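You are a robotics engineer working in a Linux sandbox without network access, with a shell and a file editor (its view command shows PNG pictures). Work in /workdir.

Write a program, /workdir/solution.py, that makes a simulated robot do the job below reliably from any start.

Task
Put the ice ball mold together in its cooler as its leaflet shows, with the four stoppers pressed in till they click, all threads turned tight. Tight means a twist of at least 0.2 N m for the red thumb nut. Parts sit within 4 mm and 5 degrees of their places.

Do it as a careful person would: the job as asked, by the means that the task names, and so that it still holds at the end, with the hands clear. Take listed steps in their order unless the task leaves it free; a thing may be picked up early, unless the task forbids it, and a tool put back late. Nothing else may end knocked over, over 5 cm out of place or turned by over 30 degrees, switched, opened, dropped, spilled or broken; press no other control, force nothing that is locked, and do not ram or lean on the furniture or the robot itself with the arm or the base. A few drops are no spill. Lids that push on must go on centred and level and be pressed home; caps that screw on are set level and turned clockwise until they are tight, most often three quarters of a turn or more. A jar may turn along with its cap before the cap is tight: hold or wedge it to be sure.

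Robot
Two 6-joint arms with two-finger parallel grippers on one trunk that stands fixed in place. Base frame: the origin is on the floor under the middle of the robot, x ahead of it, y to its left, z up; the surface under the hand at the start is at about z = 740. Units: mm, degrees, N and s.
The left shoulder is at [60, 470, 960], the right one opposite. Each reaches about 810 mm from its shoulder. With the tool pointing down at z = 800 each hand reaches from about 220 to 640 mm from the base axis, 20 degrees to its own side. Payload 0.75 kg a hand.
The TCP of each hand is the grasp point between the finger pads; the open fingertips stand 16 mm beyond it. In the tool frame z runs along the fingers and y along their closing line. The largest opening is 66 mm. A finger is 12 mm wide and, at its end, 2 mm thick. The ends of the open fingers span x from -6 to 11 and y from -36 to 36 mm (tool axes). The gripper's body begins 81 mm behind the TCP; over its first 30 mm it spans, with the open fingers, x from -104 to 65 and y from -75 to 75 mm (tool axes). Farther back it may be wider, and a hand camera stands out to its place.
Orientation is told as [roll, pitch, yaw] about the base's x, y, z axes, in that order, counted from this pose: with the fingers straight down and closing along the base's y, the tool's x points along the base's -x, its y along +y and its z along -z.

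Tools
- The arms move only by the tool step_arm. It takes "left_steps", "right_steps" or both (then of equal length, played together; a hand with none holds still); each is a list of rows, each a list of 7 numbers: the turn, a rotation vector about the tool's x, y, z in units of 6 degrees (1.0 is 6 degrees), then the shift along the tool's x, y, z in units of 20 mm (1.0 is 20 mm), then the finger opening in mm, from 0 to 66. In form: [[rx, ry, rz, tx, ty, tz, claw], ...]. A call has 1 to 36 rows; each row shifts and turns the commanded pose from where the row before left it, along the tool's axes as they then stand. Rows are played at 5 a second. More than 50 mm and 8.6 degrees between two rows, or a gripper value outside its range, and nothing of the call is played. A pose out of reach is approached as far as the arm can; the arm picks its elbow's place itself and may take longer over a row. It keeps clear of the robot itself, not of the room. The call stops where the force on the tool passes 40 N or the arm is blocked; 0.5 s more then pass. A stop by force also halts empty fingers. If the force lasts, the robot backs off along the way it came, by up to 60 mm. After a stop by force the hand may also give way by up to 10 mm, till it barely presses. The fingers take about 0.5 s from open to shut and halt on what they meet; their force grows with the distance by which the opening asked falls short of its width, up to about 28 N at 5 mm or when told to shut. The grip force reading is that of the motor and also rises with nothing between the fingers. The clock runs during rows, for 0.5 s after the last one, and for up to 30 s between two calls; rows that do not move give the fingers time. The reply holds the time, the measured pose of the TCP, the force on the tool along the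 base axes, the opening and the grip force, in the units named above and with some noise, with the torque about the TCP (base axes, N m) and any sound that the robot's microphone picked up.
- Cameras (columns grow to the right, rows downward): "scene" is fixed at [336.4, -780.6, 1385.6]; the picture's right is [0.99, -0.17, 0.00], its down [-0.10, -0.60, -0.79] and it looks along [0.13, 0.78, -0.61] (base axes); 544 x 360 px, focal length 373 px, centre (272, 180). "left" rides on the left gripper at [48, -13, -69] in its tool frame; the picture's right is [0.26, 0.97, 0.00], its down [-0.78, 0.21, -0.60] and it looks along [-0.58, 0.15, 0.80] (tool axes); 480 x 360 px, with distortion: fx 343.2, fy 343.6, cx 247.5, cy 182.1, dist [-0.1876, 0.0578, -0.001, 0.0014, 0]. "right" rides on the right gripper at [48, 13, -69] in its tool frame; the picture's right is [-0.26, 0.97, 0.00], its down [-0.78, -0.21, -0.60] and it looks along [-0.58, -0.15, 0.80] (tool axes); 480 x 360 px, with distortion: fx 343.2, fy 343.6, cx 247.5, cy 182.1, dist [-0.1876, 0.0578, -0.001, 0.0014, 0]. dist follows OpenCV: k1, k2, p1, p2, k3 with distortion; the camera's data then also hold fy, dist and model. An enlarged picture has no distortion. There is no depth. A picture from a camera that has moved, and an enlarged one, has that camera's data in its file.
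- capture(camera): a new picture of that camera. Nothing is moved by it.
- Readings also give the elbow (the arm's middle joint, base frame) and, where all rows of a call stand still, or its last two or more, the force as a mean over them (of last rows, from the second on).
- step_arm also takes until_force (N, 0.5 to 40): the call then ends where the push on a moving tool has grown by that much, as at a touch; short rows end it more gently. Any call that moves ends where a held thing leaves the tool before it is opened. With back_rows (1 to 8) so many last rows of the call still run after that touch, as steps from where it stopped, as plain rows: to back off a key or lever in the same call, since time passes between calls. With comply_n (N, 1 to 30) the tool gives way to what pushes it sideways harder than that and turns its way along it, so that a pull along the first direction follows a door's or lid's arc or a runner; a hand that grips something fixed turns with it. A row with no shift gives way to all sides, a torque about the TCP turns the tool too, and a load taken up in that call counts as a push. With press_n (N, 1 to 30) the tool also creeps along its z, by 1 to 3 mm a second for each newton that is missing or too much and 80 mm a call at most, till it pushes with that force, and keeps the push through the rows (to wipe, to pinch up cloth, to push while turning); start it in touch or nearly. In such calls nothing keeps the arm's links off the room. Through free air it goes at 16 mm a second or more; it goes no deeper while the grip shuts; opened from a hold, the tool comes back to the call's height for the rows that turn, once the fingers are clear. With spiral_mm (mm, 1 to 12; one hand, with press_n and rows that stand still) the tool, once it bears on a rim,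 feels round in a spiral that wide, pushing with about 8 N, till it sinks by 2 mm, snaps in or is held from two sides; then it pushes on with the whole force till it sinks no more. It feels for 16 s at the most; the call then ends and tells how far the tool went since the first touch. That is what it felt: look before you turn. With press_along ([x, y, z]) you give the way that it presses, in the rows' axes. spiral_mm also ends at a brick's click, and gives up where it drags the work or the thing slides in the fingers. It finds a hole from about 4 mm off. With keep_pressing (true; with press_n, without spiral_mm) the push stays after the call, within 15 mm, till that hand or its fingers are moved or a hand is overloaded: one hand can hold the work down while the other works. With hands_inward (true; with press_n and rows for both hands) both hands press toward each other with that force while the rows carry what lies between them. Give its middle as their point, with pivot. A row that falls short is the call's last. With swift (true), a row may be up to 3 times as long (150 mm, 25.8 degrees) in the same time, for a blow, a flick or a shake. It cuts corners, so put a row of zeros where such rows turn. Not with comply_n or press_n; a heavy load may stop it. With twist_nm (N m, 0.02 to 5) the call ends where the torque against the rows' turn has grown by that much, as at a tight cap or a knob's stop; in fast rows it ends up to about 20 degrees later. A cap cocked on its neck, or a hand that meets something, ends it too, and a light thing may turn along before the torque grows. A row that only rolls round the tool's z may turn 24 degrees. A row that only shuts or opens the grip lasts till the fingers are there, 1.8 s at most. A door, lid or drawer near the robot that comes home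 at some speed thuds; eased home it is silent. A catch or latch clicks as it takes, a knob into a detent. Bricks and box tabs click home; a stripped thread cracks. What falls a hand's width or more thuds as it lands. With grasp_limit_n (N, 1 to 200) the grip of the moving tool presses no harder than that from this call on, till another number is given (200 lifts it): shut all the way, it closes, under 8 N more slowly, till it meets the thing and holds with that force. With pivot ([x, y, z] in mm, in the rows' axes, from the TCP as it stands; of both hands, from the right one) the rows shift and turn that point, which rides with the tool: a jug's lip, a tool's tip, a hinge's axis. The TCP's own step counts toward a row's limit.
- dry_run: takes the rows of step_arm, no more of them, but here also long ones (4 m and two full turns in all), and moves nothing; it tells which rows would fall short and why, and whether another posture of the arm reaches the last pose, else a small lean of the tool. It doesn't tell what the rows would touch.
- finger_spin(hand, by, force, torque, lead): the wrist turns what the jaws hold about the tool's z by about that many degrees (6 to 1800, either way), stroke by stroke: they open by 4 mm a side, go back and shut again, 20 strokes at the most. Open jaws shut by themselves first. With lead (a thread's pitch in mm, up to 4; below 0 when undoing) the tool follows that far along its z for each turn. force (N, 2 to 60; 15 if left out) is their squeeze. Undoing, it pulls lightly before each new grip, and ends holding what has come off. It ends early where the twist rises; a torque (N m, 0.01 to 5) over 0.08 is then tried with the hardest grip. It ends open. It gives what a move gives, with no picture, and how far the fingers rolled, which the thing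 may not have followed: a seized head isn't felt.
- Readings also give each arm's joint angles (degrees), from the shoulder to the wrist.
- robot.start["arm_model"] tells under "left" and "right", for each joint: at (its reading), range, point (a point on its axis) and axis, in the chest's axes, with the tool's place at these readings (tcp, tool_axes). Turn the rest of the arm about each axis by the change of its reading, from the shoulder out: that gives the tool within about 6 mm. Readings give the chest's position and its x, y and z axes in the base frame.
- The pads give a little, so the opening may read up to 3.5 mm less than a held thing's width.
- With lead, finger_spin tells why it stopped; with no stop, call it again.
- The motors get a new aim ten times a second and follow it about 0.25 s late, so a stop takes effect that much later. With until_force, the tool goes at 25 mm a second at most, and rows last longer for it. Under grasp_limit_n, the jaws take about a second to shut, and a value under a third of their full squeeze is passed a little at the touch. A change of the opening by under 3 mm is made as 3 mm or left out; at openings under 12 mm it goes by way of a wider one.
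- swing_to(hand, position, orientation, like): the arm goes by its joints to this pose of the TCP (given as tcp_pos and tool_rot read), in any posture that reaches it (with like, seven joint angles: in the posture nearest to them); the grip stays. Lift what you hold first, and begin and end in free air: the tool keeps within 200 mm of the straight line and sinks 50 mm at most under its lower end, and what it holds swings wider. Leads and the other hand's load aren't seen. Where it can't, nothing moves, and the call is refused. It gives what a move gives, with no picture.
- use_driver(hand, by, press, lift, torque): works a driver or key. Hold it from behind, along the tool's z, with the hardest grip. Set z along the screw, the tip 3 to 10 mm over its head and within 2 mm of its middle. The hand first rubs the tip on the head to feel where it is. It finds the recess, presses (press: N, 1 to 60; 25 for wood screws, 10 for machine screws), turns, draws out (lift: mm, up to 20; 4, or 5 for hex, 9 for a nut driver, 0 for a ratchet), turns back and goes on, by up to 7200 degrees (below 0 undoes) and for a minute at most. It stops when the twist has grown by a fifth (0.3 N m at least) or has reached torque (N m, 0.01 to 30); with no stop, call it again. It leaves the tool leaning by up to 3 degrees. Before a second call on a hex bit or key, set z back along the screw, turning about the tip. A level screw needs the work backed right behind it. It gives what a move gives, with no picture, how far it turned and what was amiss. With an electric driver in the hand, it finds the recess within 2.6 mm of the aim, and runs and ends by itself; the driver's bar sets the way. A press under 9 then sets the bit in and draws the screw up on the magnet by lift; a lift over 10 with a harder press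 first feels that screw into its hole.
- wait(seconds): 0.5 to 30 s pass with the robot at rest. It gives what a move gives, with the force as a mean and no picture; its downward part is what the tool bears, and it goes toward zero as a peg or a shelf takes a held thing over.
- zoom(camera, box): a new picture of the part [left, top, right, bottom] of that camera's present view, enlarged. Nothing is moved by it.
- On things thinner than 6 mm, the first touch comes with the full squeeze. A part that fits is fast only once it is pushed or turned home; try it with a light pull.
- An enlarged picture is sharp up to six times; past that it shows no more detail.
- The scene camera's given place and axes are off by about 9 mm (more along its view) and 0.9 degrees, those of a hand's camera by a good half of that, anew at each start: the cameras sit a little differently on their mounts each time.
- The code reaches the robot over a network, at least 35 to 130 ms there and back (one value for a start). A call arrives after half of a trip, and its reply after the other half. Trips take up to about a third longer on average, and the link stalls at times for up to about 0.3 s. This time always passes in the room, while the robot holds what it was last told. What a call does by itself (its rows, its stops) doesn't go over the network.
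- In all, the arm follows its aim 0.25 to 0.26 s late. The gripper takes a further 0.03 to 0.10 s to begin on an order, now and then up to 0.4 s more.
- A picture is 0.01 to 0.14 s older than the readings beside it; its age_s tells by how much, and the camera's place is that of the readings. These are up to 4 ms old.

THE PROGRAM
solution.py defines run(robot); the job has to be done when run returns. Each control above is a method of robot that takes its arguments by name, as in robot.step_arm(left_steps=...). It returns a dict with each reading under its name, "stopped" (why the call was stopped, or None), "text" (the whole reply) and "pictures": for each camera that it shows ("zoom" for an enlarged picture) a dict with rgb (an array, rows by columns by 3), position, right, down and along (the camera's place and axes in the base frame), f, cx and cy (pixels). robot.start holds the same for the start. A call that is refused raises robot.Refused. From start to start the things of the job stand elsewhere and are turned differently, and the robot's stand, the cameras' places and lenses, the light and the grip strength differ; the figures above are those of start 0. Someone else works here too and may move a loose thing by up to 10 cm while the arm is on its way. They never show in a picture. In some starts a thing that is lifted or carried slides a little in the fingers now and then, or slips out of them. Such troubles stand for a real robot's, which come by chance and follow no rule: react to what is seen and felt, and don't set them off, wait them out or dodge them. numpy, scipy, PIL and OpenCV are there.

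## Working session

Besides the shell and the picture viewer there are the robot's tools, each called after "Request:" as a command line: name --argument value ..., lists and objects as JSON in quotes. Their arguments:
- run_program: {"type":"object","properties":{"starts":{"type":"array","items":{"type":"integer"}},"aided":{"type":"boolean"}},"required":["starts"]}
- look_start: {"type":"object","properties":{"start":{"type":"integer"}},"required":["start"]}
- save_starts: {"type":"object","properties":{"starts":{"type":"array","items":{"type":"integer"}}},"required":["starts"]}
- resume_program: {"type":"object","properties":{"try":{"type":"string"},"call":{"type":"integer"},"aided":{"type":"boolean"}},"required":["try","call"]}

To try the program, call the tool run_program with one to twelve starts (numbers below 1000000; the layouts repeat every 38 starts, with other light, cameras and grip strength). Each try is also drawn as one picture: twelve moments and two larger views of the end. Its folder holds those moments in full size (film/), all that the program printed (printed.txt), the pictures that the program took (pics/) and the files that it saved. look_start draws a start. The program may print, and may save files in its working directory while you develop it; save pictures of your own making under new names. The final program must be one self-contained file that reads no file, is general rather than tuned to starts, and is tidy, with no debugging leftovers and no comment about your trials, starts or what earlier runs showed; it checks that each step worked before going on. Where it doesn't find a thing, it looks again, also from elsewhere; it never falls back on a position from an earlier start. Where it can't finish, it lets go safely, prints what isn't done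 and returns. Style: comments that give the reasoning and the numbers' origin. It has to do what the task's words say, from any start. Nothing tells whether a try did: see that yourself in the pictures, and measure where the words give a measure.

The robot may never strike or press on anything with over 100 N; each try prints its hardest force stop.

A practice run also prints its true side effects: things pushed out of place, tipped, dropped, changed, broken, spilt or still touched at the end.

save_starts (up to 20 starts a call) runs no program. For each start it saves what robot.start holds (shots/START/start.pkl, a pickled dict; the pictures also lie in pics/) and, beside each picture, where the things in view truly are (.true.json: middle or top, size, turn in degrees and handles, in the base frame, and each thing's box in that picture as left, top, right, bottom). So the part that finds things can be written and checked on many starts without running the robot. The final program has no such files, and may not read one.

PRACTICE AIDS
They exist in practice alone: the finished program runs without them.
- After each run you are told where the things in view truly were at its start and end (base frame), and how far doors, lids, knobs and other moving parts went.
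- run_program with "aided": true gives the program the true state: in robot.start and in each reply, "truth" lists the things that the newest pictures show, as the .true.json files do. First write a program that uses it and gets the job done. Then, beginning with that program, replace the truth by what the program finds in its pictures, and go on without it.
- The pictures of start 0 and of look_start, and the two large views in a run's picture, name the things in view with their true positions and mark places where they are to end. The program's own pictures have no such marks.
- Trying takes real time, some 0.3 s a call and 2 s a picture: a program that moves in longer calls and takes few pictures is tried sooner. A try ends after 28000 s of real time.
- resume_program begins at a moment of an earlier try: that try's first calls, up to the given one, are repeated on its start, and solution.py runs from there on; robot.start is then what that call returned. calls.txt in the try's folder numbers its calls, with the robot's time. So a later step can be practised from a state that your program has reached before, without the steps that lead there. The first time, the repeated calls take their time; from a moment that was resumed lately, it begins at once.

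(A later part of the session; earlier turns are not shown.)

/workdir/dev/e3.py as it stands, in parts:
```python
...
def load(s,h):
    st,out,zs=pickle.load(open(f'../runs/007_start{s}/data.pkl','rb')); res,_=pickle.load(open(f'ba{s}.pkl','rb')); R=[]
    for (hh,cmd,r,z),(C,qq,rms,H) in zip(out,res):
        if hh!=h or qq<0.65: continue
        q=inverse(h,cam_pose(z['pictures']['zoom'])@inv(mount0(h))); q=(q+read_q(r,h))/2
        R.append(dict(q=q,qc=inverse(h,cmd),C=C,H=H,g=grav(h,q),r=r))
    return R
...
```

```bash
cd /workdir/dev; cat dbg.py shim.py xc.py x6.py show.py ed.py mock.py; cat resume.txt; ls ../runs; ls ..
```

```text
import pickle, time, sys, os
np.set_printoptions(precision=2, suppress=True, linewidth=200)
def overlay(g,rgb,k=1):
    im=cv2.resize(np.ascontiguousarray(rgb),None,fx=k,fy=k,interpolation=cv2.INTER_CUBIC); w=g.world; back=inv(g.camera); K=[(t,back@w.where(t)) for t in w.known() if g.in_frame(t)]
    for t,T in K:
        s=Sighting.__new__(Sighting); s.view,s.shape,s.pose=g.view,t.shape,T; s.others=[(o.shape,inv(U)) for o,U in K if o is not t and o.kind not in BOARDS and norm(U[:3,3]-T[:3,3])<t.shape.reach+o.shape.reach+60]
        s._choose_edges(); U=g.view.project(apply(T,t.shape.point[s.index]))
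        for u,o in zip(U,s.outline): cv2.circle(im,tuple(np.round((u+0.5)*k-0.5).astype(int).tolist()),0 if k<2 else 1,((0,255,0) if t.seen else (255,0,0)) if o else (255,0,255),-1)
    cs,_=cv2.findContours(cv2.resize(g.view.clear,None,fx=k,fy=k),cv2.RETR_LIST,cv2.CHAIN_APPROX_SIMPLE); cv2.drawContours(im,cs,-1,(255,255,0),1)
    return im
def _kind(name): return next(k for k in globals().values() if isinstance(k,Kind) and k.name==name)
def _shape(name): return _kind(name).shape
Kind.__reduce__=lambda s:(_kind,(s.name,))
def _sq(name,q): return _shape(name) if q==1 else Shape(*_shape(name).sweeps,squash=q)
Shape.__reduce__=lambda s:(_sq,(next(k.name for k in globals().values() if isinstance(k,Kind) and k.body is s.sweeps[0]),s.scale[1]))
def flute(g,t,Ns=(24,)):
    T=g.world.where(t); T=pose(T[:3,3]); a=np.arange(0,360,1.)*RAD; out=np.c_[np.cos(a),np.sin(a),0*a]; eye=apply(inv(T),g.camera[:3,3]); v=0
    for z in (8,10,12):
        px=g.view.project(apply(inv(g.camera)@T,12.7*out+UP*z)); v=v+np.log(g.view.sample(g.view.image,px)[:,0]+8)
    wt=np.clip(out@unit(eye*(1,1,0))-.6,0,1); v=v-np.convolve(np.r_[v[-7:],v,v[:7]],np.ones(15)/15,'valid')
    c=[np.sum(wt*v*np.exp(1j*N*a))/wt.sum() for N in Ns]
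    return [(round(abs(x),3),round(np.angle(x)/RAD/N,1)) for x,N in zip(c,Ns)]
def tipdepth(g,t):
    """height of the rod's far top edge over the bore's near rim, in the vertical plane through the axis"""
    T=pose(g.world.where(t)[:3,3]); eye=apply(inv(T),g.camera[:3,3])-UP*15; side=unit(np.cross(UP,eye)); xs=np.linspace(-.6,.6,7); zs=np.arange(5,26,.01)
    im=View.sample(g.view.image,g.view.project(apply(inv(g.camera)@T,xs[None,:,None]*side+zs[:,None,None]*UP)),cv2.INTER_CUBIC).mean(1); k=eye[2]/norm(eye[:2])
    G=np.gradient(cv2.GaussianBlur(im[:,1:2],(1,0),0,sigmaY=8)[:,0])
    def edge(z,s):
        m=abs(zs-z)<1.1; v=np.clip(s*G[m]-.5*(s*G[m]).max(),0,None); return (v*zs[m]).sum()/v.sum()
    return edge(15.6+2.05*k,-1)-2.05*k-(edge(15-4.1*k,1)+4.1*k)

# ---- dev shim
import json, traceback, glob, re
START=int((re.findall(r'start(\d+)',os.getcwd())+['1'])[0])
cv2.setNumThreads(1)
class Rec:
    def __init__(s,robot): s.r=robot; s.start=robot.start; s.Refused=robot.Refused; s.n=0; s.log=[]; s.t=0; s.truth=robot.start.get('truth')
    def __getattr__(s,name):
        if name.startswith('__'): raise AttributeError(name)
        def f(**kw):
            s.n+=1; r=getattr(s.r,name)(**kw); s.t=r.get('t',s.t); s.last=r; s.truth=r.get('truth') or s.truth
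            s.log.append((name,kw,{k:v for k,v in r.items() if k!='pictures'}))
            extra={k:v for k,v in r.items() if not k.startswith(('left','right','chest')) and k not in('t','text','pictures','truth') and v is not None and (not hasattr(v,'__len__') or len(v))}
            if extra and name!='zoom': say('  [%s]'%name,extra)
            return r
        return f
REC=None; LOG=None
def say(*a):
    global LOG
    if REC is None: return print(*a) if 'v=1' in sys.argv else None
    LOG=LOG or open('log.txt','w'); print('%4d %4.0f'%(REC.n,REC.t),*a,file=LOG,flush=True)
_pic0=Arm.picture; _sight0=Glance.sight
def _sg(self,t,within=np.inf):
    f=_sight0(self,t,within); s=f[0]
    if within==np.inf and s.share>.3 and (s.support<.5 or s.fill<.3 or s.surprise>25): say('    miss %s share %.2f sup %.2f fill %.2f sur %.0f'%(t,s.share,s.support,s.fill,s.surprise))
    return f
Glance.sight=_sg
def _picture(self,*a,**k):
    p=_pic0(self,*a,**k); os.makedirs('g',exist_ok=True); w=self.world; c=w.cov; w.cov=c.astype(np.float32); before=pickle.dumps(w); w.cov=c
    pickle.dump((before,self.hand,{k:(cv2.imencode('.jpg',v,[cv2.IMWRITE_JPEG_QUALITY,97,cv2.IMWRITE_JPEG_SAMPLING_FACTOR,cv2.IMWRITE_JPEG_SAMPLING_FACTOR_444])[1] if k=='rgb' else v) for k,v in p.items()}),open('g/%04d.pkl'%REC.n,'wb'))
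    return p
Arm.picture=_picture
Arm.__getstate__=lambda s:{k:v for k,v in s.__dict__.items() if k!='robot'}
def dump(w):
    for t in w.known(): T=w.where(t); say('   ',t,T[:3,3],round(heading(T[:,0]),1),round(lean_of(T),1))

_play0=Arm.play
def _play(self,path,rest=0,push=0.,**o):
    q0=self.joints.copy(); known=self.aim_known; b=self.bias.copy(); _play0(self,path,rest,push,**o)
    if path and REC: pickle.dump(dict(n=REC.n,hand=self.hand,q0=q0,path=np.array(path),aim=inverse(self.hand,self.aim),q=self.joints.copy(),push=push,rest=rest,known=known,bias=b,load=self.load and self.load.kind.name,F=self.reply[self.hand+'_ft_force']),open('moves.pkl','ab'))
Arm.play=_play
class Stop(Exception): pass
def checkpoint(job,extra=None):
    os.makedirs('ck',exist_ok=True); pickle.dump((job,extra),open('ck/%04d.pkl'%REC.n,'wb')); say('== checkpoint',REC.n,extra if isinstance(extra,int) else '')
def resume(robot):
    f=open('/workdir/dev/resume.txt').read().strip(); job,extra=pickle.load(open(f,'rb')); REC.n=int(f[-8:-4])
    for a in job.arms: a.robot=REC
    for t in job.world.things: t.__dict__.setdefault('covered',t.seated and t.kind is PAN)
    new=leaflet(job.seats[0].thing)
    for a,b in zip(new,job.seats): a.thing=b.thing
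    if not isinstance(extra,int): extra=(extra[0],new[job.seats.index(extra[1])])
    job.seats=new
    return job,extra
def run(robot):
    global REC
    REC=Rec(robot); k=0
    if robot.start['t']>1: job,k=resume(robot)
    else: job=Job(REC); job.look_round()
    try:
        for i in range(k,len(job.seats)): checkpoint(job,i); job.step(job.seats[i])
    except (Stop,Setback) as e: print(repr(e))
    dump(job.world)
class Stop(Exception): pass
def checkpoint(job,extra=None):
    os.makedirs('ck',exist_ok=True); pickle.dump((job,extra),open('ck/%04d.pkl'%REC.n,'wb')); say('== checkpoint',REC.n,extra if isinstance(extra,int) else '')
def resume(robot):
    f='/workdir/runs/024_start1/ck/%04d.pkl'%(137 if robot.start['t']<400 else 410); job,extra=pickle.load(open(f,'rb')); REC.n=int(f[-8:-4])
    for a in job.arms: a.robot=REC
    for t in job.world.things: t.__dict__.setdefault('covered',t.seated and t.kind is PAN)
    new=leaflet(job.seats[0].thing)
    for a,b in zip(new,job.seats): a.thing=b.thing
    if not isinstance(extra,int): extra=(extra[0],new[job.seats.index(extra[1])])
    job.seats=new
    return job,extra
def run(robot):
    global REC
    REC=Rec(robot); k=0
    if robot.start['t']>1: job,k=resume(robot)
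    else: job=Job(REC); job.look_round()
    try:
        for i in range(k,len(job.seats)): checkpoint(job,i); job.step(job.seats[i])
    except (Stop,Setback) as e: print(repr(e))
    dump(job.world)
def tr():
    return ' '.join('%s%s y%d t%d'%(x['name'].split()[-1][:2],[int(c) for c in x['centre']],x['yaw'],x['tilt']) for x in (REC.truth['things'] if isinstance(REC.truth,dict) else REC.truth) if any(n in x['name'] for n in('nut','carrier','plate')) and x['centre'][0]<480).replace(', ',',')
def rel(job,t,seat): return difference(nearest_twin(t.kind,job.world.where(t),seat.pose()),seat.pose())
def see(job,arm,t,seat,tag,s=1): w=job.world; w.jostle(s); w.shake([t],(.3,.3,1,.3,.3,1)); job.handler.compare(arm,t,seat.pose()[:3,3]); say(tag,rel(job,t,seat))
def experiment(job,plan,seat):
    w=job.world; h=job.handler; arm=plan.arm; t=arm.load; H=arm.hand; A=(job,arm,t,seat)
    h.let_go(arm); see(*A,'rests'); seat.thing,t.seated=t,True
    P=lambda: tool_pose(t.pose[:3,3]+UP*22,bearing(H,t.pose[:3,3]),0,-150)
    arm.travel(raised(P(),25)); see(*A,'rests')
    arm.glide(P(),5)
    while rel(job,t,seat)[2]>0.6:
        arm.settle(P(),0.6)
        a=min(300,360*(rel(job,t,seat)[2]-.2)); arm.grip(0,8); tq=arm.roll(a,24)
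        arm.grip(36); arm.roll(-a,24); see(*A,'spun',2)
    arm.glide(raised(arm.pose,30))
class Tw:
    def __init__(s,job,seat,r=-100,z=19,x=2.5):
        s.job,s.seat,s.r,s.z,s.x=job,seat,r,z,x; arm=s.arm=job.arms[1]; t=s.t=seat.thing; arm.opening=36.
        arm.travel(raised(s.P(),28)); see(job,arm,t,seat,'rests'); arm.glide(s.P(),5); arm.settle(s.P(),.4)
        if not hasattr(t,'ang'): t.ang=0; t.f=None
        s.meas(0); arm.grip(0); s.meas(0); say('== gripped',round(t.ang,1))
    def P(s): return tool_pose(s.t.pose[:3,3]+UP*s.z,bearing('left',s.t.pose[:3,3]),0,s.r)@pose((-s.x,0,0))
    def meas(s,d):
        w=s.job.world; t=s.t; w.shake(w.stack(),.3*NUDGE); w.shake([t],(.2,.2,.1,1,1,1)); g=s.arm.look(w.middle(t),45); f=flute(g,t,(23,))[0][1]
        if t.f is not None: t.ang+=wrap(t.f-f-d/2,360/23)+d/2
        t.f=f
    def go(s,d,n,push=0,upto=9):
        out=[]
        for k in range(n):
            s.r+=d; arm=s.arm; arm.glide(s.P(),rest=0,push=push); tq=-forward('left',arm.joints)[0][:3,2]@arm.reply['left_ft_torque']; F=arm.reply['left_ft_force']; s.meas(d)
            out.append('%.0f:%.2f'%(s.t.ang,tq))
            if tq>upto: break
        say('d',d,'push',push,'Fz',F[2],' '.join(out))
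    def end(s): s.arm.glide(s.P()); s.arm.grip(36); s.meas(0); s.arm.glide(raised(s.arm.pose,28))
def A(job):
    job.fill(job.seats[12]); checkpoint(job,14)
    w=Tw(job,job.seats[12]); w.go(4,40,2,.25); w.go(-4,10,2); w.go(4,14,25,.25); w.go(-4,10,25); w.go(4,14,-3,.3); w.end()
    w=Tw(job,job.seats[12]); w.go(2,20,2,.45); w.go(-3,15,2); w.end()
def B(job):
    for i in (12,13): job.fill(job.seats[i])
    checkpoint(job,14); R=job.arms[0]; w=job.world; c=w.all(PLATE)[0].pose[:3,3].copy()
    spots=[(job.seats[i].thing.pose[:3,3]+UP*8,30) for i in (12,13)]+[(c+(34,-50,-15),70)]
    def shots():
        for p,wd in spots: R.picture(p,wd)
        say('shots')
    for k in range(7):
        for i in (12,13):
            w_=Tw(job,job.seats[i],-60); w_.go(5.5,18,2); w_.end()
        shots()
    for i in (12,13): w_=Tw(job,job.seats[i],30); w_.go(-5,14,2); w_.end()
def run(robot):
    global REC
    REC=Rec(robot); job,k=resume(robot)
    try: (A if k<12 else B)(job)
    except (Stop,Setback) as e: print(repr(e))
# show.py RUN START [calls... | a-b] : replays pictures with the current code and draws the estimates
import sys,glob; from lib import *; from util import *
def load(f):
    b,h,p=pickle.load(open(f,'rb')); p['rgb']=cv2.imdecode(p['rgb'],1); w=pickle.loads(b); w.cov=w.cov.astype(float); w.__dict__.setdefault('rear',None); return w,h,p
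def files(run,start,sel=()):
    fs=sorted(glob.glob('/workdir/runs/%03d_start%s/g/*.pkl'%(int(run),start))); n=lambda f:int(f[-8:-4]); out=[]
    for s in sel:
        a,_,b=s.partition('-'); out+=[f for f in fs if int(a)<=n(f)<=int(b or a)]
    return out if sel else fs
if __name__=='__main__':
    opt=dict(a.split('=') for a in sys.argv if '=' in a); A=[a for a in sys.argv if '=' not in a]; ims=[]; k=float(opt.get('k',1))
    for f in files(A[1],A[2],A[3:]):
        w,h,p=load(f); g=Glance(w,h,p)
        if opt.get('v'): print(f[-8:-4])
        if not opt.get('pre'): g.track_all()
        if opt.get('s'): g.search(*PARTS)
        im=cv2.resize(p['rgb'],None,fx=k,fy=k,interpolation=cv2.INTER_CUBIC) if opt.get('raw') else overlay(g,p['rgb'],k); cv2.putText(im,f[-8:-4]+h[0],(3,14),0,.5,(255,255,0)); ims.append(im)
    sheet(ims,int(opt.get('c',min(len(ims),4 if k<=1 else 2))))
def rectify(g,rgb,T,xr,zr,k=20):
    """picture laid on the plane through T's z axis that faces the camera; grid every mm (ticks)"""
    eye=apply(inv(T),g.camera[:3,3]); side=unit(np.cross(UP,eye)); xs=np.arange(xr[0],xr[1],1/k); zs=np.arange(zr[1],zr[0],-1/k)
    P=xs[None,:,None]*side+zs[:,None,None]*UP; im=View.sample(rgb,g.view.project(apply(inv(g.camera)@T,P)),cv2.INTER_CUBIC).copy()
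    for x in range(int(xr[0]),int(xr[1])+1):
        for z in range(int(zr[0]),int(zr[1])+1):
            cv2.circle(im,(int((x-xr[0])*k),int((zr[1]-z)*k)),2 if x%5==0 and z%5==0 else 0,(0,0,255) if x or z else (0,0,0),-1)
    return im,90-np.arccos(unit(eye)[2])/RAD
def sub(f,a,b):
    p='/workdir/dev/'+f; s=open(p).read(); assert s.count(a)==1,(s.count(a),a); open(p,'w').write(s.replace(a,b))
def span(f,a,b,new):
    p='/workdir/dev/'+f; s=open(p).read(); i=s.index(a); j=s.index(b,i+1) if b else len(s); open(p,'w').write(s[:i]+new+s[j:])
# kinematics-only stand-in, to catch crashes before a real run
import sys; import lib as S, numpy as np, pickle, os
class M:
    class Refused(Exception): pass
    def __init__(s,n):
        s.start=pickle.load(open(f'/workdir/shots/{n}/start.pkl','rb')); s.T={h:S.forward(h,S.read_joints(s.start,h))[0] for h in S.SIDE}; s.g=dict.fromkeys(S.SIDE,66); s.t=0
    def rep(s):
        r={'stopped':None,'t':s.t,'text':''}
        for h in S.SIDE:
            q=S.inverse(h,s.T[h]); k=-S.SIDE[h]
            r.update({h+'_joint angles':list(np.insert(q*(k,1,1,k,1,k),2,0)),h+'_tcp_pos':s.T[h][:3,3],h+'_finger_gap':s.g[h],h+'_tool_rot':S.Rotation.from_matrix((s.T[h]@S.inv(S.FINGERS_DOWN))[:3,:3]).as_euler('xyz',degrees=True)})
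        return r
    def step_arm(s,**kw):
        for h in S.SIDE:
            for r in kw.get(h+'_steps',[]):
                r=np.array(r); assert S.norm(r[:3])*6<8.6 and S.norm(r[3:6])*20<50; s.T[h]=s.T[h]@S.pose(r[3:6]*20,r[:3]*6); s.g[h]=r[6]; s.t+=.2
        s.t+=.6; return s.rep()
    def swing_to(s,**kw): return s.rep()
    def zoom(s,camera,box):
        print(round(s.t),camera,s.T[camera][:3,3],S.inverse(camera,s.T[camera])); return {'pictures':{'zoom':dict(rgb=np.zeros((360,480,3),np.uint8),f=295,cx=240,cy=180)}}
if __name__=="__main__": os.makedirs('/tmp/mock',exist_ok=True); os.chdir('/tmp/mock'); S.run(M(int(sys.argv[1])))
/workdir/runs/024_start1/ck/0137.pkl
002_start1
004_start10
005_start1
006_start0
006_start22
007_start0
007_start1
007_start34
007_start8
008_start1
008_start8
009_start1
010_start1
011_start1
012_start1
013_start1
014_start1
014_start7
015_start1
015_start7
016_start104
016_start39
016_start43
016_start45
016_start52
016_start60
016_start69
016_start78
017_start104
017_start7
018_start1
018_start8
019_start8
020_start8
021_start8
022_start8
023_start8
024_start1
024_start11
025_start1
026_start1
027_start1
028_start1
029_start1
030_start1
031_start1
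dev
pics
runs
shots
solution.py
start0
```

View /workdir/start0/pics/000_scene.png

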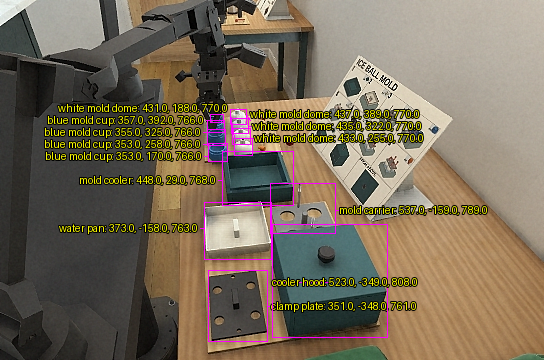

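```bash
cd /workdir; cat dev/util.py; ls shots/1 shots/1/pics; cat shots/1/pics/*scene.true.json | head -c 3000; ls runs/024_start1; ls pics | head
```

```text
import cv2, numpy as np
def sheet(ims, cols, name='a'):
    H=max(i.shape[0] for i in ims); W=max(i.shape[1] for i in ims)
    ims=[cv2.copyMakeBorder(i,0,H-i.shape[0],0,W-i.shape[1],0) for i in ims]
    while len(ims)%cols: ims.append(np.zeros_like(ims[0]))
    cv2.imwrite(f'/workdir/dev/v/{name}.png',np.vstack([np.hstack(ims[i:i+cols]) for i in range(0,len(ims),cols)])[:,:,::-1])
def plot(series,size=(400,400),title='',lines=True):
    im=np.full((size[1],size[0],3),255,np.uint8); P=np.vstack([np.column_stack(s) for s in series]); lo,hi=P.min(0),P.max(0)
    for s,c in zip(series,[(255,0,0),(0,0,255),(0,150,0),(200,0,200),(0,0,0),(255,140,0)]*9):
        p=((np.column_stack(s)-lo)/(hi-lo+1e-9)*(np.array(size)-40)+20); p[:,1]=size[1]-p[:,1]; p=p.astype(np.int32)
        if lines: cv2.polylines(im,[p],False,(190,190,190),1)
        for u in p: cv2.circle(im,tuple(map(int,u)),2,c,-1)
    cv2.putText(im,'%s x %.2f..%.2f y %.2f..%.2f'%(title,lo[0],hi[0],lo[1],hi[1]),(3,12),0,0.4,(0,0,0)); return im
shots/1:
pics
start.pkl

shots/1/pics:
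000_left.json
000_left.png
000_left.true.json
000_right.json
000_right.png
000_right.true.json
000_scene.json
000_scene.png
000_scene.true.json
{"time_s": 0.0, "things": [{"name": "mold cooler", "centre": [427.0, 87.0, 768.0], "size": [170.0, 170.0, 56.0], "yaw": -89.0, "tilt": 0, "foot_top_z": [740.0, 796.0], "box": [244, 182, 327, 245]}, {"name": "water pan", "centre": [386.0, -117.0, 763.0], "size": [142.0, 142.0, 30.0], "yaw": -89.0, "tilt": 0, "foot_top_z": [748.0, 778.0], "box": [295, 158, 355, 198]}, {"name": "mold carrier", "centre": [550.0, -114.0, 789.0], "size": [142.0, 142.0, 82.0], "yaw": -89.0, "tilt": 0, "foot_top_z": [748.0, 830.0], "box": [244, 139, 304, 185]}, {"name": "blue mold cup", "centre": [388.0, 430.0, 766.0], "size": [56.0, 56.0, 36.0], "yaw": -89.0, "tilt": 0, "foot_top_z": [748.0, 784.0], "box": [230, 289, 256, 317]}, {"name": "white mold dome", "centre": [468.0, 431.0, 770.0], "size": [56.0, 56.0, 45.0], "yaw": -89.0, "tilt": 0, "foot_top_z": [748.0, 793.0], "box": [197, 281, 223, 308]}, {"name": "blue mold cup", "centre": [389.0, 363.0, 766.0], "size": [56.0, 56.0, 36.0], "yaw": -89.0, "tilt": 0, "foot_top_z": [748.0, 784.0], "box": [243, 269, 268, 295]}, {"name": "white mold dome", "centre": [469.0, 364.0, 770.0], "size": [56.0, 56.0, 45.0], "yaw": -89.0, "tilt": 0, "foot_top_z": [748.0, 793.0], "box": [212, 261, 237, 287]}, {"name": "blue mold cup", "centre": [390.0, 296.0, 766.0], "size": [56.0, 56.0, 36.0], "yaw": -89.0, "tilt": 0, "foot_top_z": [748.0, 784.0], "box": [256, 250, 280, 275]}, {"name": "white mold dome", "centre": [470.0, 297.0, 770.0], "size": [56.0, 56.0, 45.0], "yaw": -89.0, "tilt": 0, "foot_top_z": [748.0, 793.0], "box": [225, 244, 249, 268]}, {"name": "blue mold cup", "centre": [392.0, 229.0, 766.0], "size": [56.0, 56.0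, 36.0], "yaw": -89.0, "tilt": 0, "foot_top_z": [748.0, 784.0], "box": [267, 234, 290, 257]}, {"name": "white mold dome", "centre": [472.0, 230.0, 770.0], "size": [56.0, 56.0, 45.0], "yaw": -89.0, "tilt": 0, "foot_top_z": [748.0, 793.0], "box": [237, 227, 260, 251]}, {"name": "clamp plate", "centre": [369.0, -307.0, 761.0], "size": [140.0, 100.0, 26.0], "yaw": -89.0, "tilt": 0, "foot_top_z": [748.0, 774.0], "box": [327, 140, 368, 167]}, {"name": "cooler hood", "centre": [541.0, -304.0, 808.0], "size": [170.0, 170.0, 120.0], "yaw": -89.0, "tilt": 0, "foot_top_z": [748.0, 868.0], "box": [266, 105, 328, 160]}, {"name": "orange stopper", "centre": [548.0, 444.0, 761.0], "size": [16.0, 16.0, 23.0], "yaw": -89.0, "tilt": 0, "foot_top_z": [750.0, 773.0], "box": [171, 281, 179, 290]}, {"name": "orange stopper", "centre": [549.0, 402.0, 761.0], "size": [16.0, 16.0, 23.0], "yaw": -89.0, "tilt": 0, "foot_top_z": [750.0, 773.0], "box": [182, 269, 189, 278]}, {"name": "orange stopper", "centre": [549.0, 360.0, 761.0], "size": [16.0, 16.0, 23.0], "yaw": -89.0, "tilt": 0, "foot_top_z": [750.0, 773.0], "box": [191, 258, 198, 266]}]}calls.txt
ck
film.png
g
log.txt
moves.pkl
printed.txt
solution.py
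```

```bash
cd /workdir; cat > dev/lay.py <<'E'
import json,glob,sys
for n in (map(int,sys.argv[1:]) if sys.argv[1:] else range(38)):
    T={}
    for f in glob.glob(f'shots/{n}/pics/*.true.json'):
        for t in json.load(open(f))['things']: T[(t['name'],tuple(t['centre']))]=t
    o={}
    for (nm,c),t in T.items():
        k={'mold cooler':'C','water pan':'pan','mold carrier':'car','blue mold cup':'cup','white mold dome':'dom','clamp plate':'pl','cooler hood':'H','orange stopper':'st','red thumb nut':'nut'}.get(nm,nm)
        o.setdefault(k,[]).append('%d,%d'%c[:2]+('/z%d'%c[2] if k in('st','nut') else '')+('^%d'%t['tilt'] if t['tilt']>2 else '')+('@%d'%t['yaw'] if k=='C' else ''))
    print(n,' '.join(k+':'+' '.join(sorted(o[k])) for k in ('C','car','H','cup','dom','st','nut') if k in o),[k for k in o if k not in('C','pan','car','cup','dom','pl','H','st','nut')] or '')
E
python3 dev/lay.py
```

```text
0 C:448,29@-91 car:537,-159 H:523,-349 cup:353,170 353,258 355,325 357,392 dom:431,188 433,255 435,322 437,389 st:515,315/z761 523,383/z756^90 527,436/z748^90 
1 C:427,87@-89 car:550,-114 H:541,-304 cup:388,430 389,363 390,296 392,229 dom:468,431 469,364 470,297 472,230 st:548,444/z761 549,360/z761 549,402/z761 
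2 C:499,33@168 car:637,-175 H:625,-365 cup:475,189 475,256 475,323 475,390 dom:555,189 555,256 555,323 555,390 st:605,266/z756^90 618,369/z756^90 656,413/z756^90 
3 C:582,-66@-91 car:598,-267 H:585,-457 cup:425,156 425,223 425,290 425,89 dom:505,156 505,223 505,290 505,89 st:557,259/z756^90 570,370/z748^90 623,76/z756^90 
4 C:527,16@-89 car:639,-172 H:628,-362 cup:452,375 454,308 457,241 460,174 dom:532,378 534,311 537,244 540,177 st:583,335/z756^90 613,352/z761 637,445/z748^90 
5 C:517,89@-5 car:524,-104 H:523,-294 cup:338,203 356,301 356,368 357,435 dom:435,233 436,300 436,367 437,434 st:528,460/z756^90 530,388/z756^90 537,312/z756^90 
6 C:544,95@-92 car:598,-105 H:583,-294 cup:425,239 425,306 425,373 425,440 dom:505,239 505,306 505,373 505,440 st:556,450/z756^90 585,368/z761 585,410/z761 
7 C:531,29@170 car:546,-170 H:533,-360 cup:348,144^24 366,322 369,389 370,235 dom:440,185 443,252 446,318 449,385 st:511,302/z756^90 528,352/z761 574,426/z748^90 
8 C:461,-64@-92 car:537,-275 H:525,-465 cup:377,91 380,158 383,225 386,292 dom:457,87 460,154 463,221 466,288 st:542,213/z761 544,254/z761 546,296/z761 
9 C:505,30@-90 car:576,-182 H:575,-365 cup:418,160 425,256 425,323 425,390 dom:505,189 505,256 505,323 505,390 st:560,426/z756^89 585,360/z761 600,308/z756^90 
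10 C:468,35@-89 car:547,-159 H:531,-349 cup:345,182 349,249 352,316 356,383 dom:425,178 428,245 432,312 436,378 st:505,440/z748^90 512,302/z761 514,344/z761 
11 C:464,93@-7 car:552,-118 H:544,-308 cup:375,239 375,306 375,373 375,440 dom:455,239 455,306 455,373 455,440 st:535,368/z761 535,410/z761 535,452/z761 
12 C:469,77@-87 car:569,-111 H:562,-301 cup:412,239 414,306 416,373 418,440 dom:492,236 494,303 496,370 498,437 st:545,373/z756^90 556,455/z756^90 568,427/z756^90 
13 C:629,82@12 car:643,-118 H:617,-291 cup:475,239 475,306 475,373 475,440 dom:555,239 555,306 555,373 555,440 st:603,513/z748^90 608,240/z756^90 635,368/z761 
14 C:455,-20@-90 car:532,-206 H:515,-393 cup:342,115 375,206 375,273 375,340 dom:455,206 455,273 455,340 471,109 st:511,275/z756^90 535,310/z761 573,446/z748^90 
15 C:557,-73@-91 car:551,-252 H:575,-465 cup:396,69 425,156 425,223 425,290 dom:505,156 505,223 505,290 505,89 st:567,326/z756^89 585,218/z761 585,260/z761 
16 C:500,-35@-90 car:526,-223 H:512,-413 cup:375,139 375,206 375,273 375,340 dom:455,139 455,206 455,273 455,340 st:535,268/z761 535,310/z761 535,352/z761 
17 C:412,-18@4 car:524,-220 H:515,-410 cup:361,135 362,202 363,269 365,336 dom:441,133 442,200 443,267 445,334 st:495,310/z756^90 513,363/z756^90 532,323/z756^90 
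18 C:443,139@-102 car:516,-58 H:505,-249 cup:375,289 375,356 375,423 375,490 dom:455,289 455,356 455,423 455,490 st:535,418/z761 535,460/z761 574,556/z748^90 
19 C:407,32@168 car:546,-165 H:535,-355 cup:375,189 375,256 375,323 375,390 dom:455,189 455,256 455,323 455,390 st:506,367/z756^90 518,417/z756^90 536,297/z756^90 
20 C:523,42@89 car:608,-144 H:605,-334 cup:425,189 425,256 425,323 425,390 dom:505,189 505,256 505,323 505,390 st:585,318/z761 585,360/z761 593,424/z756^90 
21 C:441,-12@-91 car:510,-208 H:502,-398 cup:373,141 374,208 376,275 377,342 dom:453,139 454,206 456,273 457,340 st:511,261/z756^90 537,308/z761 575,365/z756^92 
22 C:521,36@-92 car:595,-167 H:582,-357 cup:413,385 414,318 415,251 416,184 dom:493,386 494,319 495,252 496,185 st:573,357/z761 590,320/z756^90 592,407/z756^90 
23 C:526,31@167 car:587,-175 H:575,-365 cup:425,189 425,256 425,323 425,390 dom:505,189 505,256 505,323 505,390 st:583,421/z756^90 585,360/z761 593,297/z756^90 
24 C:542,146@-92 car:602,-44 H:576,-253 cup:425,289 425,356 425,423 425,490 dom:505,289 505,356 505,423 505,490 st:585,460/z761 602,401/z756^90 603,505/z756^90 
25 C:452,124@-100 car:595,-70 H:584,-260 cup:406,482 411,416 417,349 422,282 dom:486,489 491,422 497,355 502,289 st:554,408/z756^90 582,293/z756^90 590,370/z756^90 
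26 C:552,118@176 car:587,-75 H:575,-265 cup:404,273 425,356 425,423 425,490 dom:505,289 505,356 505,423 505,490 st:585,418/z761 585,460/z761 585,502/z761 
27 C:474,33@-92 car:598,-167 H:588,-357 cup:420,385 424,318 428,251 432,184 dom:500,389 504,323 508,256 512,189 st:559,316/z756^90 571,269/z756^90 579,406/z761 
28 C:550,-14@84 car:579,-212 H:563,-401 cup:425,139 425,206 425,273 425,340 dom:505,139 505,206 505,273 505,340 st:558,278/z756^90 563,315/z756^90 578,375/z756^89 
29 C:448,21@-84 car:587,-175 H:575,-365 cup:412,378 415,311 419,244 422,177 dom:492,382 495,315 499,248 502,182 st:566,170/z756^90 573,357/z761 623,444/z748^90 
30 C:463,82@-103 car:579,-119 H:567,-309 cup:425,239 425,306 425,373 425,440 dom:505,239 505,306 505,373 505,440 st:585,410/z761 635,478/z748^90 637,192/z748^90 
31 C:592,110@5 car:587,-75 H:575,-265 cup:392,270 425,356 425,423 425,490 dom:505,356 505,423 505,490 517,242^13 st:585,418/z761 585,460/z761 637,529/z748^90 
32 C:455,30@-90 car:511,-160 H:499,-350 cup:361,165 375,256 375,323 375,390 dom:455,256 455,323 455,390 473,157 st:516,426/z756^89 535,318/z761 535,360/z761 
33 C:505,-70@-90 car:570,-252 H:560,-442 cup:425,156 425,223 425,290 425,89 dom:505,156 505,223 505,290 505,89 st:561,318/z756^90 585,218/z761 585,260/z761 
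34 C:473,-28@-87 car:563,-216 H:548,-406 cup:365,138 365,205 365,272 365,339 dom:445,137 445,204 445,271 445,338 st:525,266/z761 525,308/z761 526,350/z761 
35 C:405,-16@-98 car:537,-225 H:525,-415 cup:375,139 375,206 375,273 375,340 dom:455,139 455,206 455,273 455,340 st:535,268/z761 535,310/z761 584,103/z748^90 
36 C:508,-36@88 car:587,-225 H:575,-415 cup:425,139 425,206 425,273 425,340 dom:505,139 505,206 505,273 505,340 st:585,268/z761 585,310/z761 602,384/z748^90 
37 C:440,-25@-175 car:577,-217 H:568,-407 cup:425,139 425,206 425,273 425,340 dom:505,139 505,206 505,273 505,340 st:566,325/z756^90 577,422/z748^90 604,278/z756^90 
```

```bash
cd /workdir/runs; for d in 016_* 017_* 014_* 018_* 024_start11; do echo $d; grep -hE "nut|stopper" $d/log.txt | grep -v miss | tail -6 | cut -c10-; done; tail -60 024_start1/log.txt; cat 024_start1/calls.txt | tail -3
```

```text
016_start104
     thumb nut [578.52 139.36 747.48] 0.0 1.9
     thumb nut [590.38 182.57 747.74] 2.2 2.0
     stopper [631.51 136.39 757.68] 10.8 92.6
     stopper [617.35 135.76 741.23] 1.8 8.3
     stopper [551.37 283.08 756.28] -19.2 88.0
     stopper [587.91 391.36 758.95] 74.6 95.5
016_start39
     thumb nut [555.58 271.36 745.34] 0.1 1.9
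     thumb nut [556.09 221.38 745.63] -1.6 2.3
     stopper [546.8  307.   761.55] 51.4 86.7
     stopper [564.88 375.41 764.37] 63.9 93.6
     stopper [560.75 419.32 762.19] -122.4 89.5
     stopper [552.79 445.66 749.78] 0.1 3.8
016_start43
     thumb nut [519.74 270.66 747.87] 2.6 1.6
     thumb nut [519.22 220.79 747.7 ] -2.7 1.6
     stopper [541.84 299.84 756.81] 131.6 88.1
     stopper [513.32 301.87 742.16] -14.1 5.4
     stopper [523.48 390.04 756.08] 159.8 90.6
016_start45
     thumb nut [583.65 167.69 740.36] 1.8 0.9
     thumb nut [521.06 209.55 748.17] -0.1 2.1
     stopper [530.75 354.13 751.06] -0.1 2.0
     stopper [494.87 261.96 756.2 ] -134.0 90.1
     stopper [524.68 300.53 757.37] -98.7 90.2
     stopper [566.03 426.01 755.68] 14.8 88.6
016_start52
     thumb nut [536.16 181.24 746.5 ] -1.5 2.1
     thumb nut [536.83 131.25 746.6 ] -1.3 1.2
     stopper [547.02 242.8  764.8 ] 53.2 92.7
     stopper [543.71 327.75 763.91] -79.4 89.6
     stopper [506.98 288.62 754.59] 129.7 91.8
     stopper [574.34 459.77 748.41] -125.9 84.0
016_start60
     thumb nut [584.51 178.19 748.41] 0.7 1.4
     thumb nut [562.36 129.82 747.91] -0.2 0.8
     stopper [564.76 312.92 750.14] -0.2 7.2
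     stopper [564.32 227.7  749.63] 0.9 4.6
     stopper [573.46 285.13 755.9 ] -62.1 87.3
     stopper [576.1  371.27 756.47] 127.7 91.1
016_start69
     thumb nut [605.05 262.85 748.16] -0.1 1.6
     thumb nut [577.95 336.72 748.01] -0.2 1.3
     stopper [584.56 376.03 749.93] 0.4 2.8
016_start78
     thumb nut [681.84 142.97 741.78] 0.6 8.7
     thumb nut [623.82 187.79 748.41] 0.7 1.4
     stopper [623.48 361.84 742.72] -0.6 2.2
     stopper [612.37 274.84 757.24] 77.8 90.5
     stopper [644.19 271.89 751.31] 1.0 4.8
     stopper [659.62 401.15 755.72] 57.1 86.5
017_start104
     thumb nut [588.21 180.83 747.85] 3.5 1.0
     thumb nut [576.35 139.58 749.77] -7.8 0.5
     stopper [574.63 310.08 755.38] -41.0 95.0
     stopper [583.49 389.37 756.46] -106.3 89.3
     stopper [549.24 281.22 755.91] -20.8 89.3
     stopper [628.87 135.57 756.56] 24.8 90.3
017_start7
     thumb nut [520.13 210.75 750.13] 5.7 0.7
     thumb nut [580.14 170.39 745.13] 1.3 0.3
     stopper [530.14 354.55 751.19] 0.5 0.4
     stopper [563.46 423.96 753.9 ] 13.3 89.3
     stopper [494.73 262.41 756.62] -47.7 89.4
     stopper [524.36 300.47 756.96] -26.6 90.4
014_start1
014_start7
018_start1
     thumb nut [554.61 272.96 747.5 ] 6.6 1.0
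     thumb nut [555.18 224.12 749.12] -6.9 0.6
     stopper [553.07 362.97 750.39] 1.7 0.5
     stopper [551.96 446.81 750.15] -1.0 0.3
     stopper [552.67 404.99 750.05] -1.2 0.2
     stopper [554.03 320.98 750.08] 0.2 0.3
018_start8
     thumb nut [537.41 126.33 747.9 ] -4.5 0.6
     thumb nut [535.34  78.2  749.93] 3.1 0.4
     stopper [544.18 300.52 750.52] 1.7 0.2
     stopper [539.35 174.31 750.52] 1.1 0.2
     stopper [542.57 258.43 750.58] -0.8 0.3
     stopper [541.02 216.38 750.39] 0.4 0.3
024_start11
     thumb nut [547.39  13.37 758.24] 141.3 86.8
     thumb nut [396.35  54.32 851.3 ] -148.9 0.7
     stopper [542.78 320.7  750.12] -1.3 0.3
     stopper [543.05 362.83 750.14] -0.9 0.1
     stopper [543.36 446.93 750.53] -0.6 0.2
     stopper [543.25 404.92 750.23] 0.5 0.1
 675 1513 push 0 [-0.17 -0.32  0.58 -0.11  0.06  0.  ] [0.4, -0.9, 5.6]
 676 1514 push 6 [-0.27 -0.19  0.02 -0.04  0.11  0.  ] [-2.2, 2.4, 4.2]
 677 1515 push 12 [-0.14 -0.41 -0.4  -0.11  0.06 -0.  ] [-0.6, 1.3, 2.7]
 678 1516 push 18 [-0.37 -0.14 -1.24  0.    0.14 -0.  ] [-1.4, 1.9, 7.0]
 679 1517 push 24 [-0.3   0.22 -1.94  0.12  0.13 -0.  ] [1.8, -2.0, 5.9]
 683 1521     miss stopper share 0.38 sup 0.99 fill 0.27 sur 0
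 683 1521     miss stopper share 0.38 sup 0.99 fill 0.27 sur 1
 683 1521      right sees True 5 / 17
 684 1521      left sees True 3 / 17
 684 1521 rests [ 0.29  0.06  1.19 -0.11 -0.07 -0.  ] cooler [339.94  63.77] -0.4
 684 1521 == checkpoint 684 18
 684 1521 plan hood right 1.1 [ 544.2  -304.1   748.12] lean 25 25
 693 1542    took hood gap 31.1 [ 1.79 -0.03 -1.82 -0.01 -0.02 -0.01]
 695 1544    load hood False gap 31.1 [0. 0. 0. 0. 0. 0.]
 698 1559    load hood False gap 31.1 [0. 0. 0. 0. 0. 0.]
 699 1559      left sees True 7 / 18
 700 1559      right sees False 0 / 18
 704 1563      left sees True 5 / 18
 705 1563      right sees False 0 / 18
 707 1566    above [ 0.22 -0.58 -0.21 -0.01  0.1  -0.07]
 708 1567    down 78.5 0 [ 0.34 -1.07 -0.41 -0.11  0.11 -0.25]
 709 1569    down 67.3 0 [ 1.49 -0.27 -0.36  0.05 -0.27 -0.14]
 710 1570    down 56.1 0 [ 1.48 -0.48  1.22  0.17 -0.29 -0.16]
 711 1572    down 44.9 0 [ 1.48 -0.43  1.94  0.27 -0.42 -0.06]
 712 1573    down 44.9 3 [-0.36 -0.94 -1.76 -0.01  0.02 -0.05]
 713 1575    down 33.6 0 [-1.12 -1.47 -1.67 -0.2   0.18  0.05]
 714 1577    down 22.4 0 [ 0.37 -0.48  2.14 -0.01 -0.02  0.07]
 715 1578    down 22.4 3 [ 0.37 -0.17 -0.24  0.01 -0.03 -0.01]
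 716 1579    down 11.2 0 [-0.33 -0.74  1.26 -0.05  0.02  0.13]
 717 1581    down 0.0 0 [0.03 0.06 3.33 0.08 0.05 0.17]
 718 1582    down 0.0 3 [0.15 0.69 3.15 0.2  0.04 0.12]
 719 1584    down 0.0 6 [ 0.43  1.8   3.03  0.58 -0.08  0.05]
 723 1588      left sees True 1 / 18
 724 1588      right sees True 0 / 18
 724 1588    rests [-0.28  0.83  3.12 -0.38  0.2  -0.  ]
 724 1588     cooler [339.89  64.01 739.79] -0.5 0.1
 724 1588     water pan [340.05  64.11 749.81] 179.5 0.1
 724 1588     carrier [339.92  63.92 780.14] -179.6 0.1
 724 1588     clamp plate [340.67  64.27 841.47] -179.0 0.2
 724 1588     hood [339.87  64.06 788.8 ] -90.5 0.3
 724 1588     cup [305.68  28.59 781.18] -14.3 0.1
 724 1588     cup [306.03  97.67 781.1 ] 0.5 0.1
 724 1588     cup [373.81  99.08 781.17] 90.2 0.1
 724 1588     cup [374.31  29.86 781.25] -89.7 0.1
 724 1588     dome [306.52  28.24 810.17] -14.9 0.1
 724 1588     dome [373.33  99.08 810.04] 90.0 0.1
 724 1588     dome [374.64  29.65 810.16] 30.1 0.1
 724 1588     dome [305.68  97.18 810.06] 30.6 0.0
 724 1588     thumb nut [278.79  63.46 847.43] 46.1 0.1
 724 1588     thumb nut [400.8   64.19 851.13] 29.1 0.6
 724 1588     stopper [306.55  28.22 846.06] 15.5 0.4
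 724 1588     stopper [305.96  97.2  847.22] 30.3 0.1
 724 1588     stopper [373.12  99.14 847.29] 15.4 0.3
 724 1588     stopper [374.65  29.87 847.54] 30.0 0.2
 724 1588     small board [475.31 334.32 740.  ] 90.5 0.0
 724 1588     large board [ 473.17 -214.1   740.  ] 90.5 0.0
 724 1588     socket [554.34 446.01 748.  ] 0.5 0.0
 724 1588     socket [554.71 404.01 748.  ] 0.5 0.0
 724 1588     socket [555.08 362.01 748.  ] 0.5 0.0
 724 1588     socket [555.44 320.02 748.  ] 0.5 0.0
722 1588.4 s step_arm
723 1588.5 s zoom
724 1588.8 s zoomgrep: 014_start1/log.txt: No such file or directory
grep: 014_start7/log.txt: No such file or directory
```

```bash
cd /workdir/runs; grep -E " d [0-9-]|gripped|rests" 031_start1/log.txt | cut -c1-260 | tail -52
```

```text
 442  652 rests [-0.32  0.19  5.95  0.03  0.32 -0.  ]
 445  656 rests [-0.26  0.25  5.87  0.06  0.15 -0.  ]
 533  788 rests [-0.21 -0.2   5.87  0.14  0.37 -0.  ]
 536  792 rests [-0.08 -0.08  5.88  0.23  0.16  0.  ]
 596  892 rests [-0.17 -0.21  0.14 -0.04  0.15 -0.  ]
 602  898 == gripped -1.2
 638  919 d 5.5 push 2 Fz 6.9 4:0.08 10:0.08 16:0.06 21:0.04 27:0.05 32:0.07 37:0.02 43:-0.03 49:0.05 54:0.01 59:0.05 65:0.06 70:0.07 76:0.02 81:0.05 88:0.01 93:0.03 98:0.06
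 645  928 rests [-0.11  0.1  -0.19  0.04  0.13 -0.  ]
 651  934 == gripped 0.2
 687  957 d 5.5 push 2 Fz 3.3 5:-0.00 10:0.05 16:0.07 21:0.07 26:0.05 32:0.04 37:0.07 43:0.05 48:0.04 54:0.03 59:0.08 65:0.06 70:0.08 76:0.07 81:0.06 87:0.05 92:0.05 98:0.02
 697  967 rests [ 0.08 -0.35 -0.09  0.12 -0.09  0.  ]
 704  974 == gripped 103.2
 740  995 d 5.5 push 2 Fz 5.7 108:0.07 113:0.07 118:0.08 125:0.01 130:0.07 135:0.11 141:0.03 146:0.05 152:0.03 157:0.07 162:0.04 167:0.14 173:0.04 179:0.06 184:0.01 189:0.09 195:0.04 200:0.03
 747 1004 rests [-0.13  0.09  0.01  0.14 -0.14  0.  ]
 751 1008 == gripped 102.1
 787 1030 d 5.5 push 2 Fz 7.0 108:-0.02 113:0.01 118:0.01 124:0.01 129:0.01 135:0.05 140:0.01 145:0.03 151:0.06 156:0.07 161:0.07 167:0.02 172:0.11 178:0.05 184:0.07 189:0.03 194:0.06 200:0.06
 797 1040 rests [ 0.08  0.06 -0.37  0.05  0.08  0.  ]
 802 1046 == gripped 203.5
 838 1068 d 5.5 push 2 Fz 6.2 205:0.31 213:0.05 219:0.07 225:0.10 230:0.07 236:0.12 242:0.07 248:0.04 253:0.08 258:-0.00 264:0.07 269:0.04 275:0.00 280:0.10 286:0.10 291:0.05 297:0.02 302:0.08
 845 1076 rests [-0.03  0.16 -0.01  0.28  0.06 -0.  ]
 852 1084 == gripped 205.8
 888 1107 d 5.5 push 2 Fz 6.0 205:0.23 205:0.18 206:0.17 210:0.22 215:0.03 218:0.31 220:0.34 225:0.33 229:0.31 232:0.15 238:0.04 243:0.03 248:0.04 254:0.14 260:0.09 265:0.07 271:0.04 276:0.07
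 898 1117 rests [ 0.09  0.13 -0.49  0.14  0.24  0.  ]
 906 1125 == gripped 306.3
 942 1149 d 5.5 push 2 Fz 5.3 305:0.56 312:0.05 317:0.05 323:0.01 326:0.45 326:0.29 325:0.27 325:0.21 325:0.34 325:0.54 325:0.40 325:0.34 325:0.22 324:0.30 324:0.43 324:0.48 324:0.37 323:0.23
 949 1158 rests [-0.    0.15 -0.17  0.29  0.02  0.  ]
 954 1163 == gripped 280.8
 990 1189 d 5.5 push 2 Fz 3.7 282:0.24 289:0.00 294:0.07 300:0.10 305:0.06 310:0.07 316:0.09 322:0.06 326:0.21 326:0.53 326:0.32 326:0.24 325:0.15 325:0.30 325:0.45 324:0.45 324:0.36 324:0.16
1000 1199 rests [ 0.16  0.34 -0.63  0.04  0.22  0.  ]
1007 1206 == gripped 327.9
1043 1231 d 5.5 push 2 Fz -0.3 327:0.32 327:0.23 327:0.23 327:0.47 326:0.44 326:0.42 326:0.28 325:0.14 326:0.30 325:0.49 325:0.42 325:0.33 324:0.22 325:0.21 324:0.46 324:0.47 324:0.37 323:0.26
1050 1240 rests [-0.01  0.2  -0.21  0.29  0.17 -0.  ]
1057 1247 == gripped 328.6
1093 1273 d 5.5 push 2 Fz 8.3 329:0.17 328:0.15 328:0.23 328:0.47 328:0.49 327:0.30 327:0.18 327:0.19 327:0.44 326:0.68 326:0.58 325:0.26 325:0.40 325:0.21 324:0.29 324:0.40 324:0.34 324:0.39
1103 1283 rests [ 0.18  0.37 -0.62  0.08  0.22  0.  ]
1111 1291 == gripped 326.5
1147 1315 d 5.5 push 2 Fz 8.7 328:0.23 327:0.24 327:0.27 327:0.46 327:0.47 326:0.34 326:0.25 326:0.17 326:0.31 325:0.55 325:0.42 324:0.31 325:0.24 325:0.22 324:0.44 324:0.47 324:0.34 323:0.24
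1154 1324 rests [ 0.01  0.1  -0.26  0.21  0.16  0.  ]
1159 1330 == gripped 329.2
1195 1356 d 5.5 push 2 Fz -0.2 329:0.28 328:0.16 328:0.26 329:0.44 328:0.49 328:0.28 327:0.18 327:0.19 327:0.37 327:0.49 326:0.40 326:0.26 326:0.16 326:0.22 326:0.49 326:0.50 326:0.41 325:0.17
1205 1366 rests [ 0.21  0.39 -0.71  0.26  0.17  0.  ]
1214 1375 == gripped 328.9
1250 1399 d 5.5 push 2 Fz 7.5 328:0.29 328:0.22 328:0.17 328:0.37 328:0.53 327:0.38 327:0.28 326:0.15 326:0.28 326:0.51 326:0.42 326:0.34 326:0.28 325:0.21 325:0.46 325:0.51 325:0.33 325:0.28
1257 1408 rests [ 0.11  0.21 -0.23  0.38  0.08  0.  ]
1264 1415 == gripped 329.3
1300 1441 d 5.5 push 2 Fz 3.1 330:0.27 328:0.23 329:0.18 329:0.44 328:0.47 328:0.34 327:0.14 328:0.14 327:0.32 327:0.47 327:0.38 327:0.29 326:0.17 326:0.22 326:0.47 326:0.46 325:0.37 325:0.21
1310 1449 rests [ 0.19  0.69 -0.7   0.17  0.17 -0.  ]
1315 1454 == gripped 324.5
1343 1471 d -5 push 2 Fz 9.2 321:-0.06 316:-0.04 311:-0.11 306:-0.06 301:-0.02 296:-0.04 291:-0.07 286:-0.09 281:-0.07 276:-0.05 271:-0.08 266:-0.08 261:-0.09 256:-0.10
1350 1480 rests [ 0.39  0.25 -0.3   0.22 -0.    0.  ]
1357 1487 == gripped 324.7
1385 1506 d -5 push 2 Fz 0.7 323:-0.30 324:-0.16 324:-0.17 324:-0.38 323:-0.44 324:-0.38 324:-0.30 324:-0.22 324:-0.16 321:-0.06 317:-0.13 312:-0.10 306:-0.08 302:-0.07
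```

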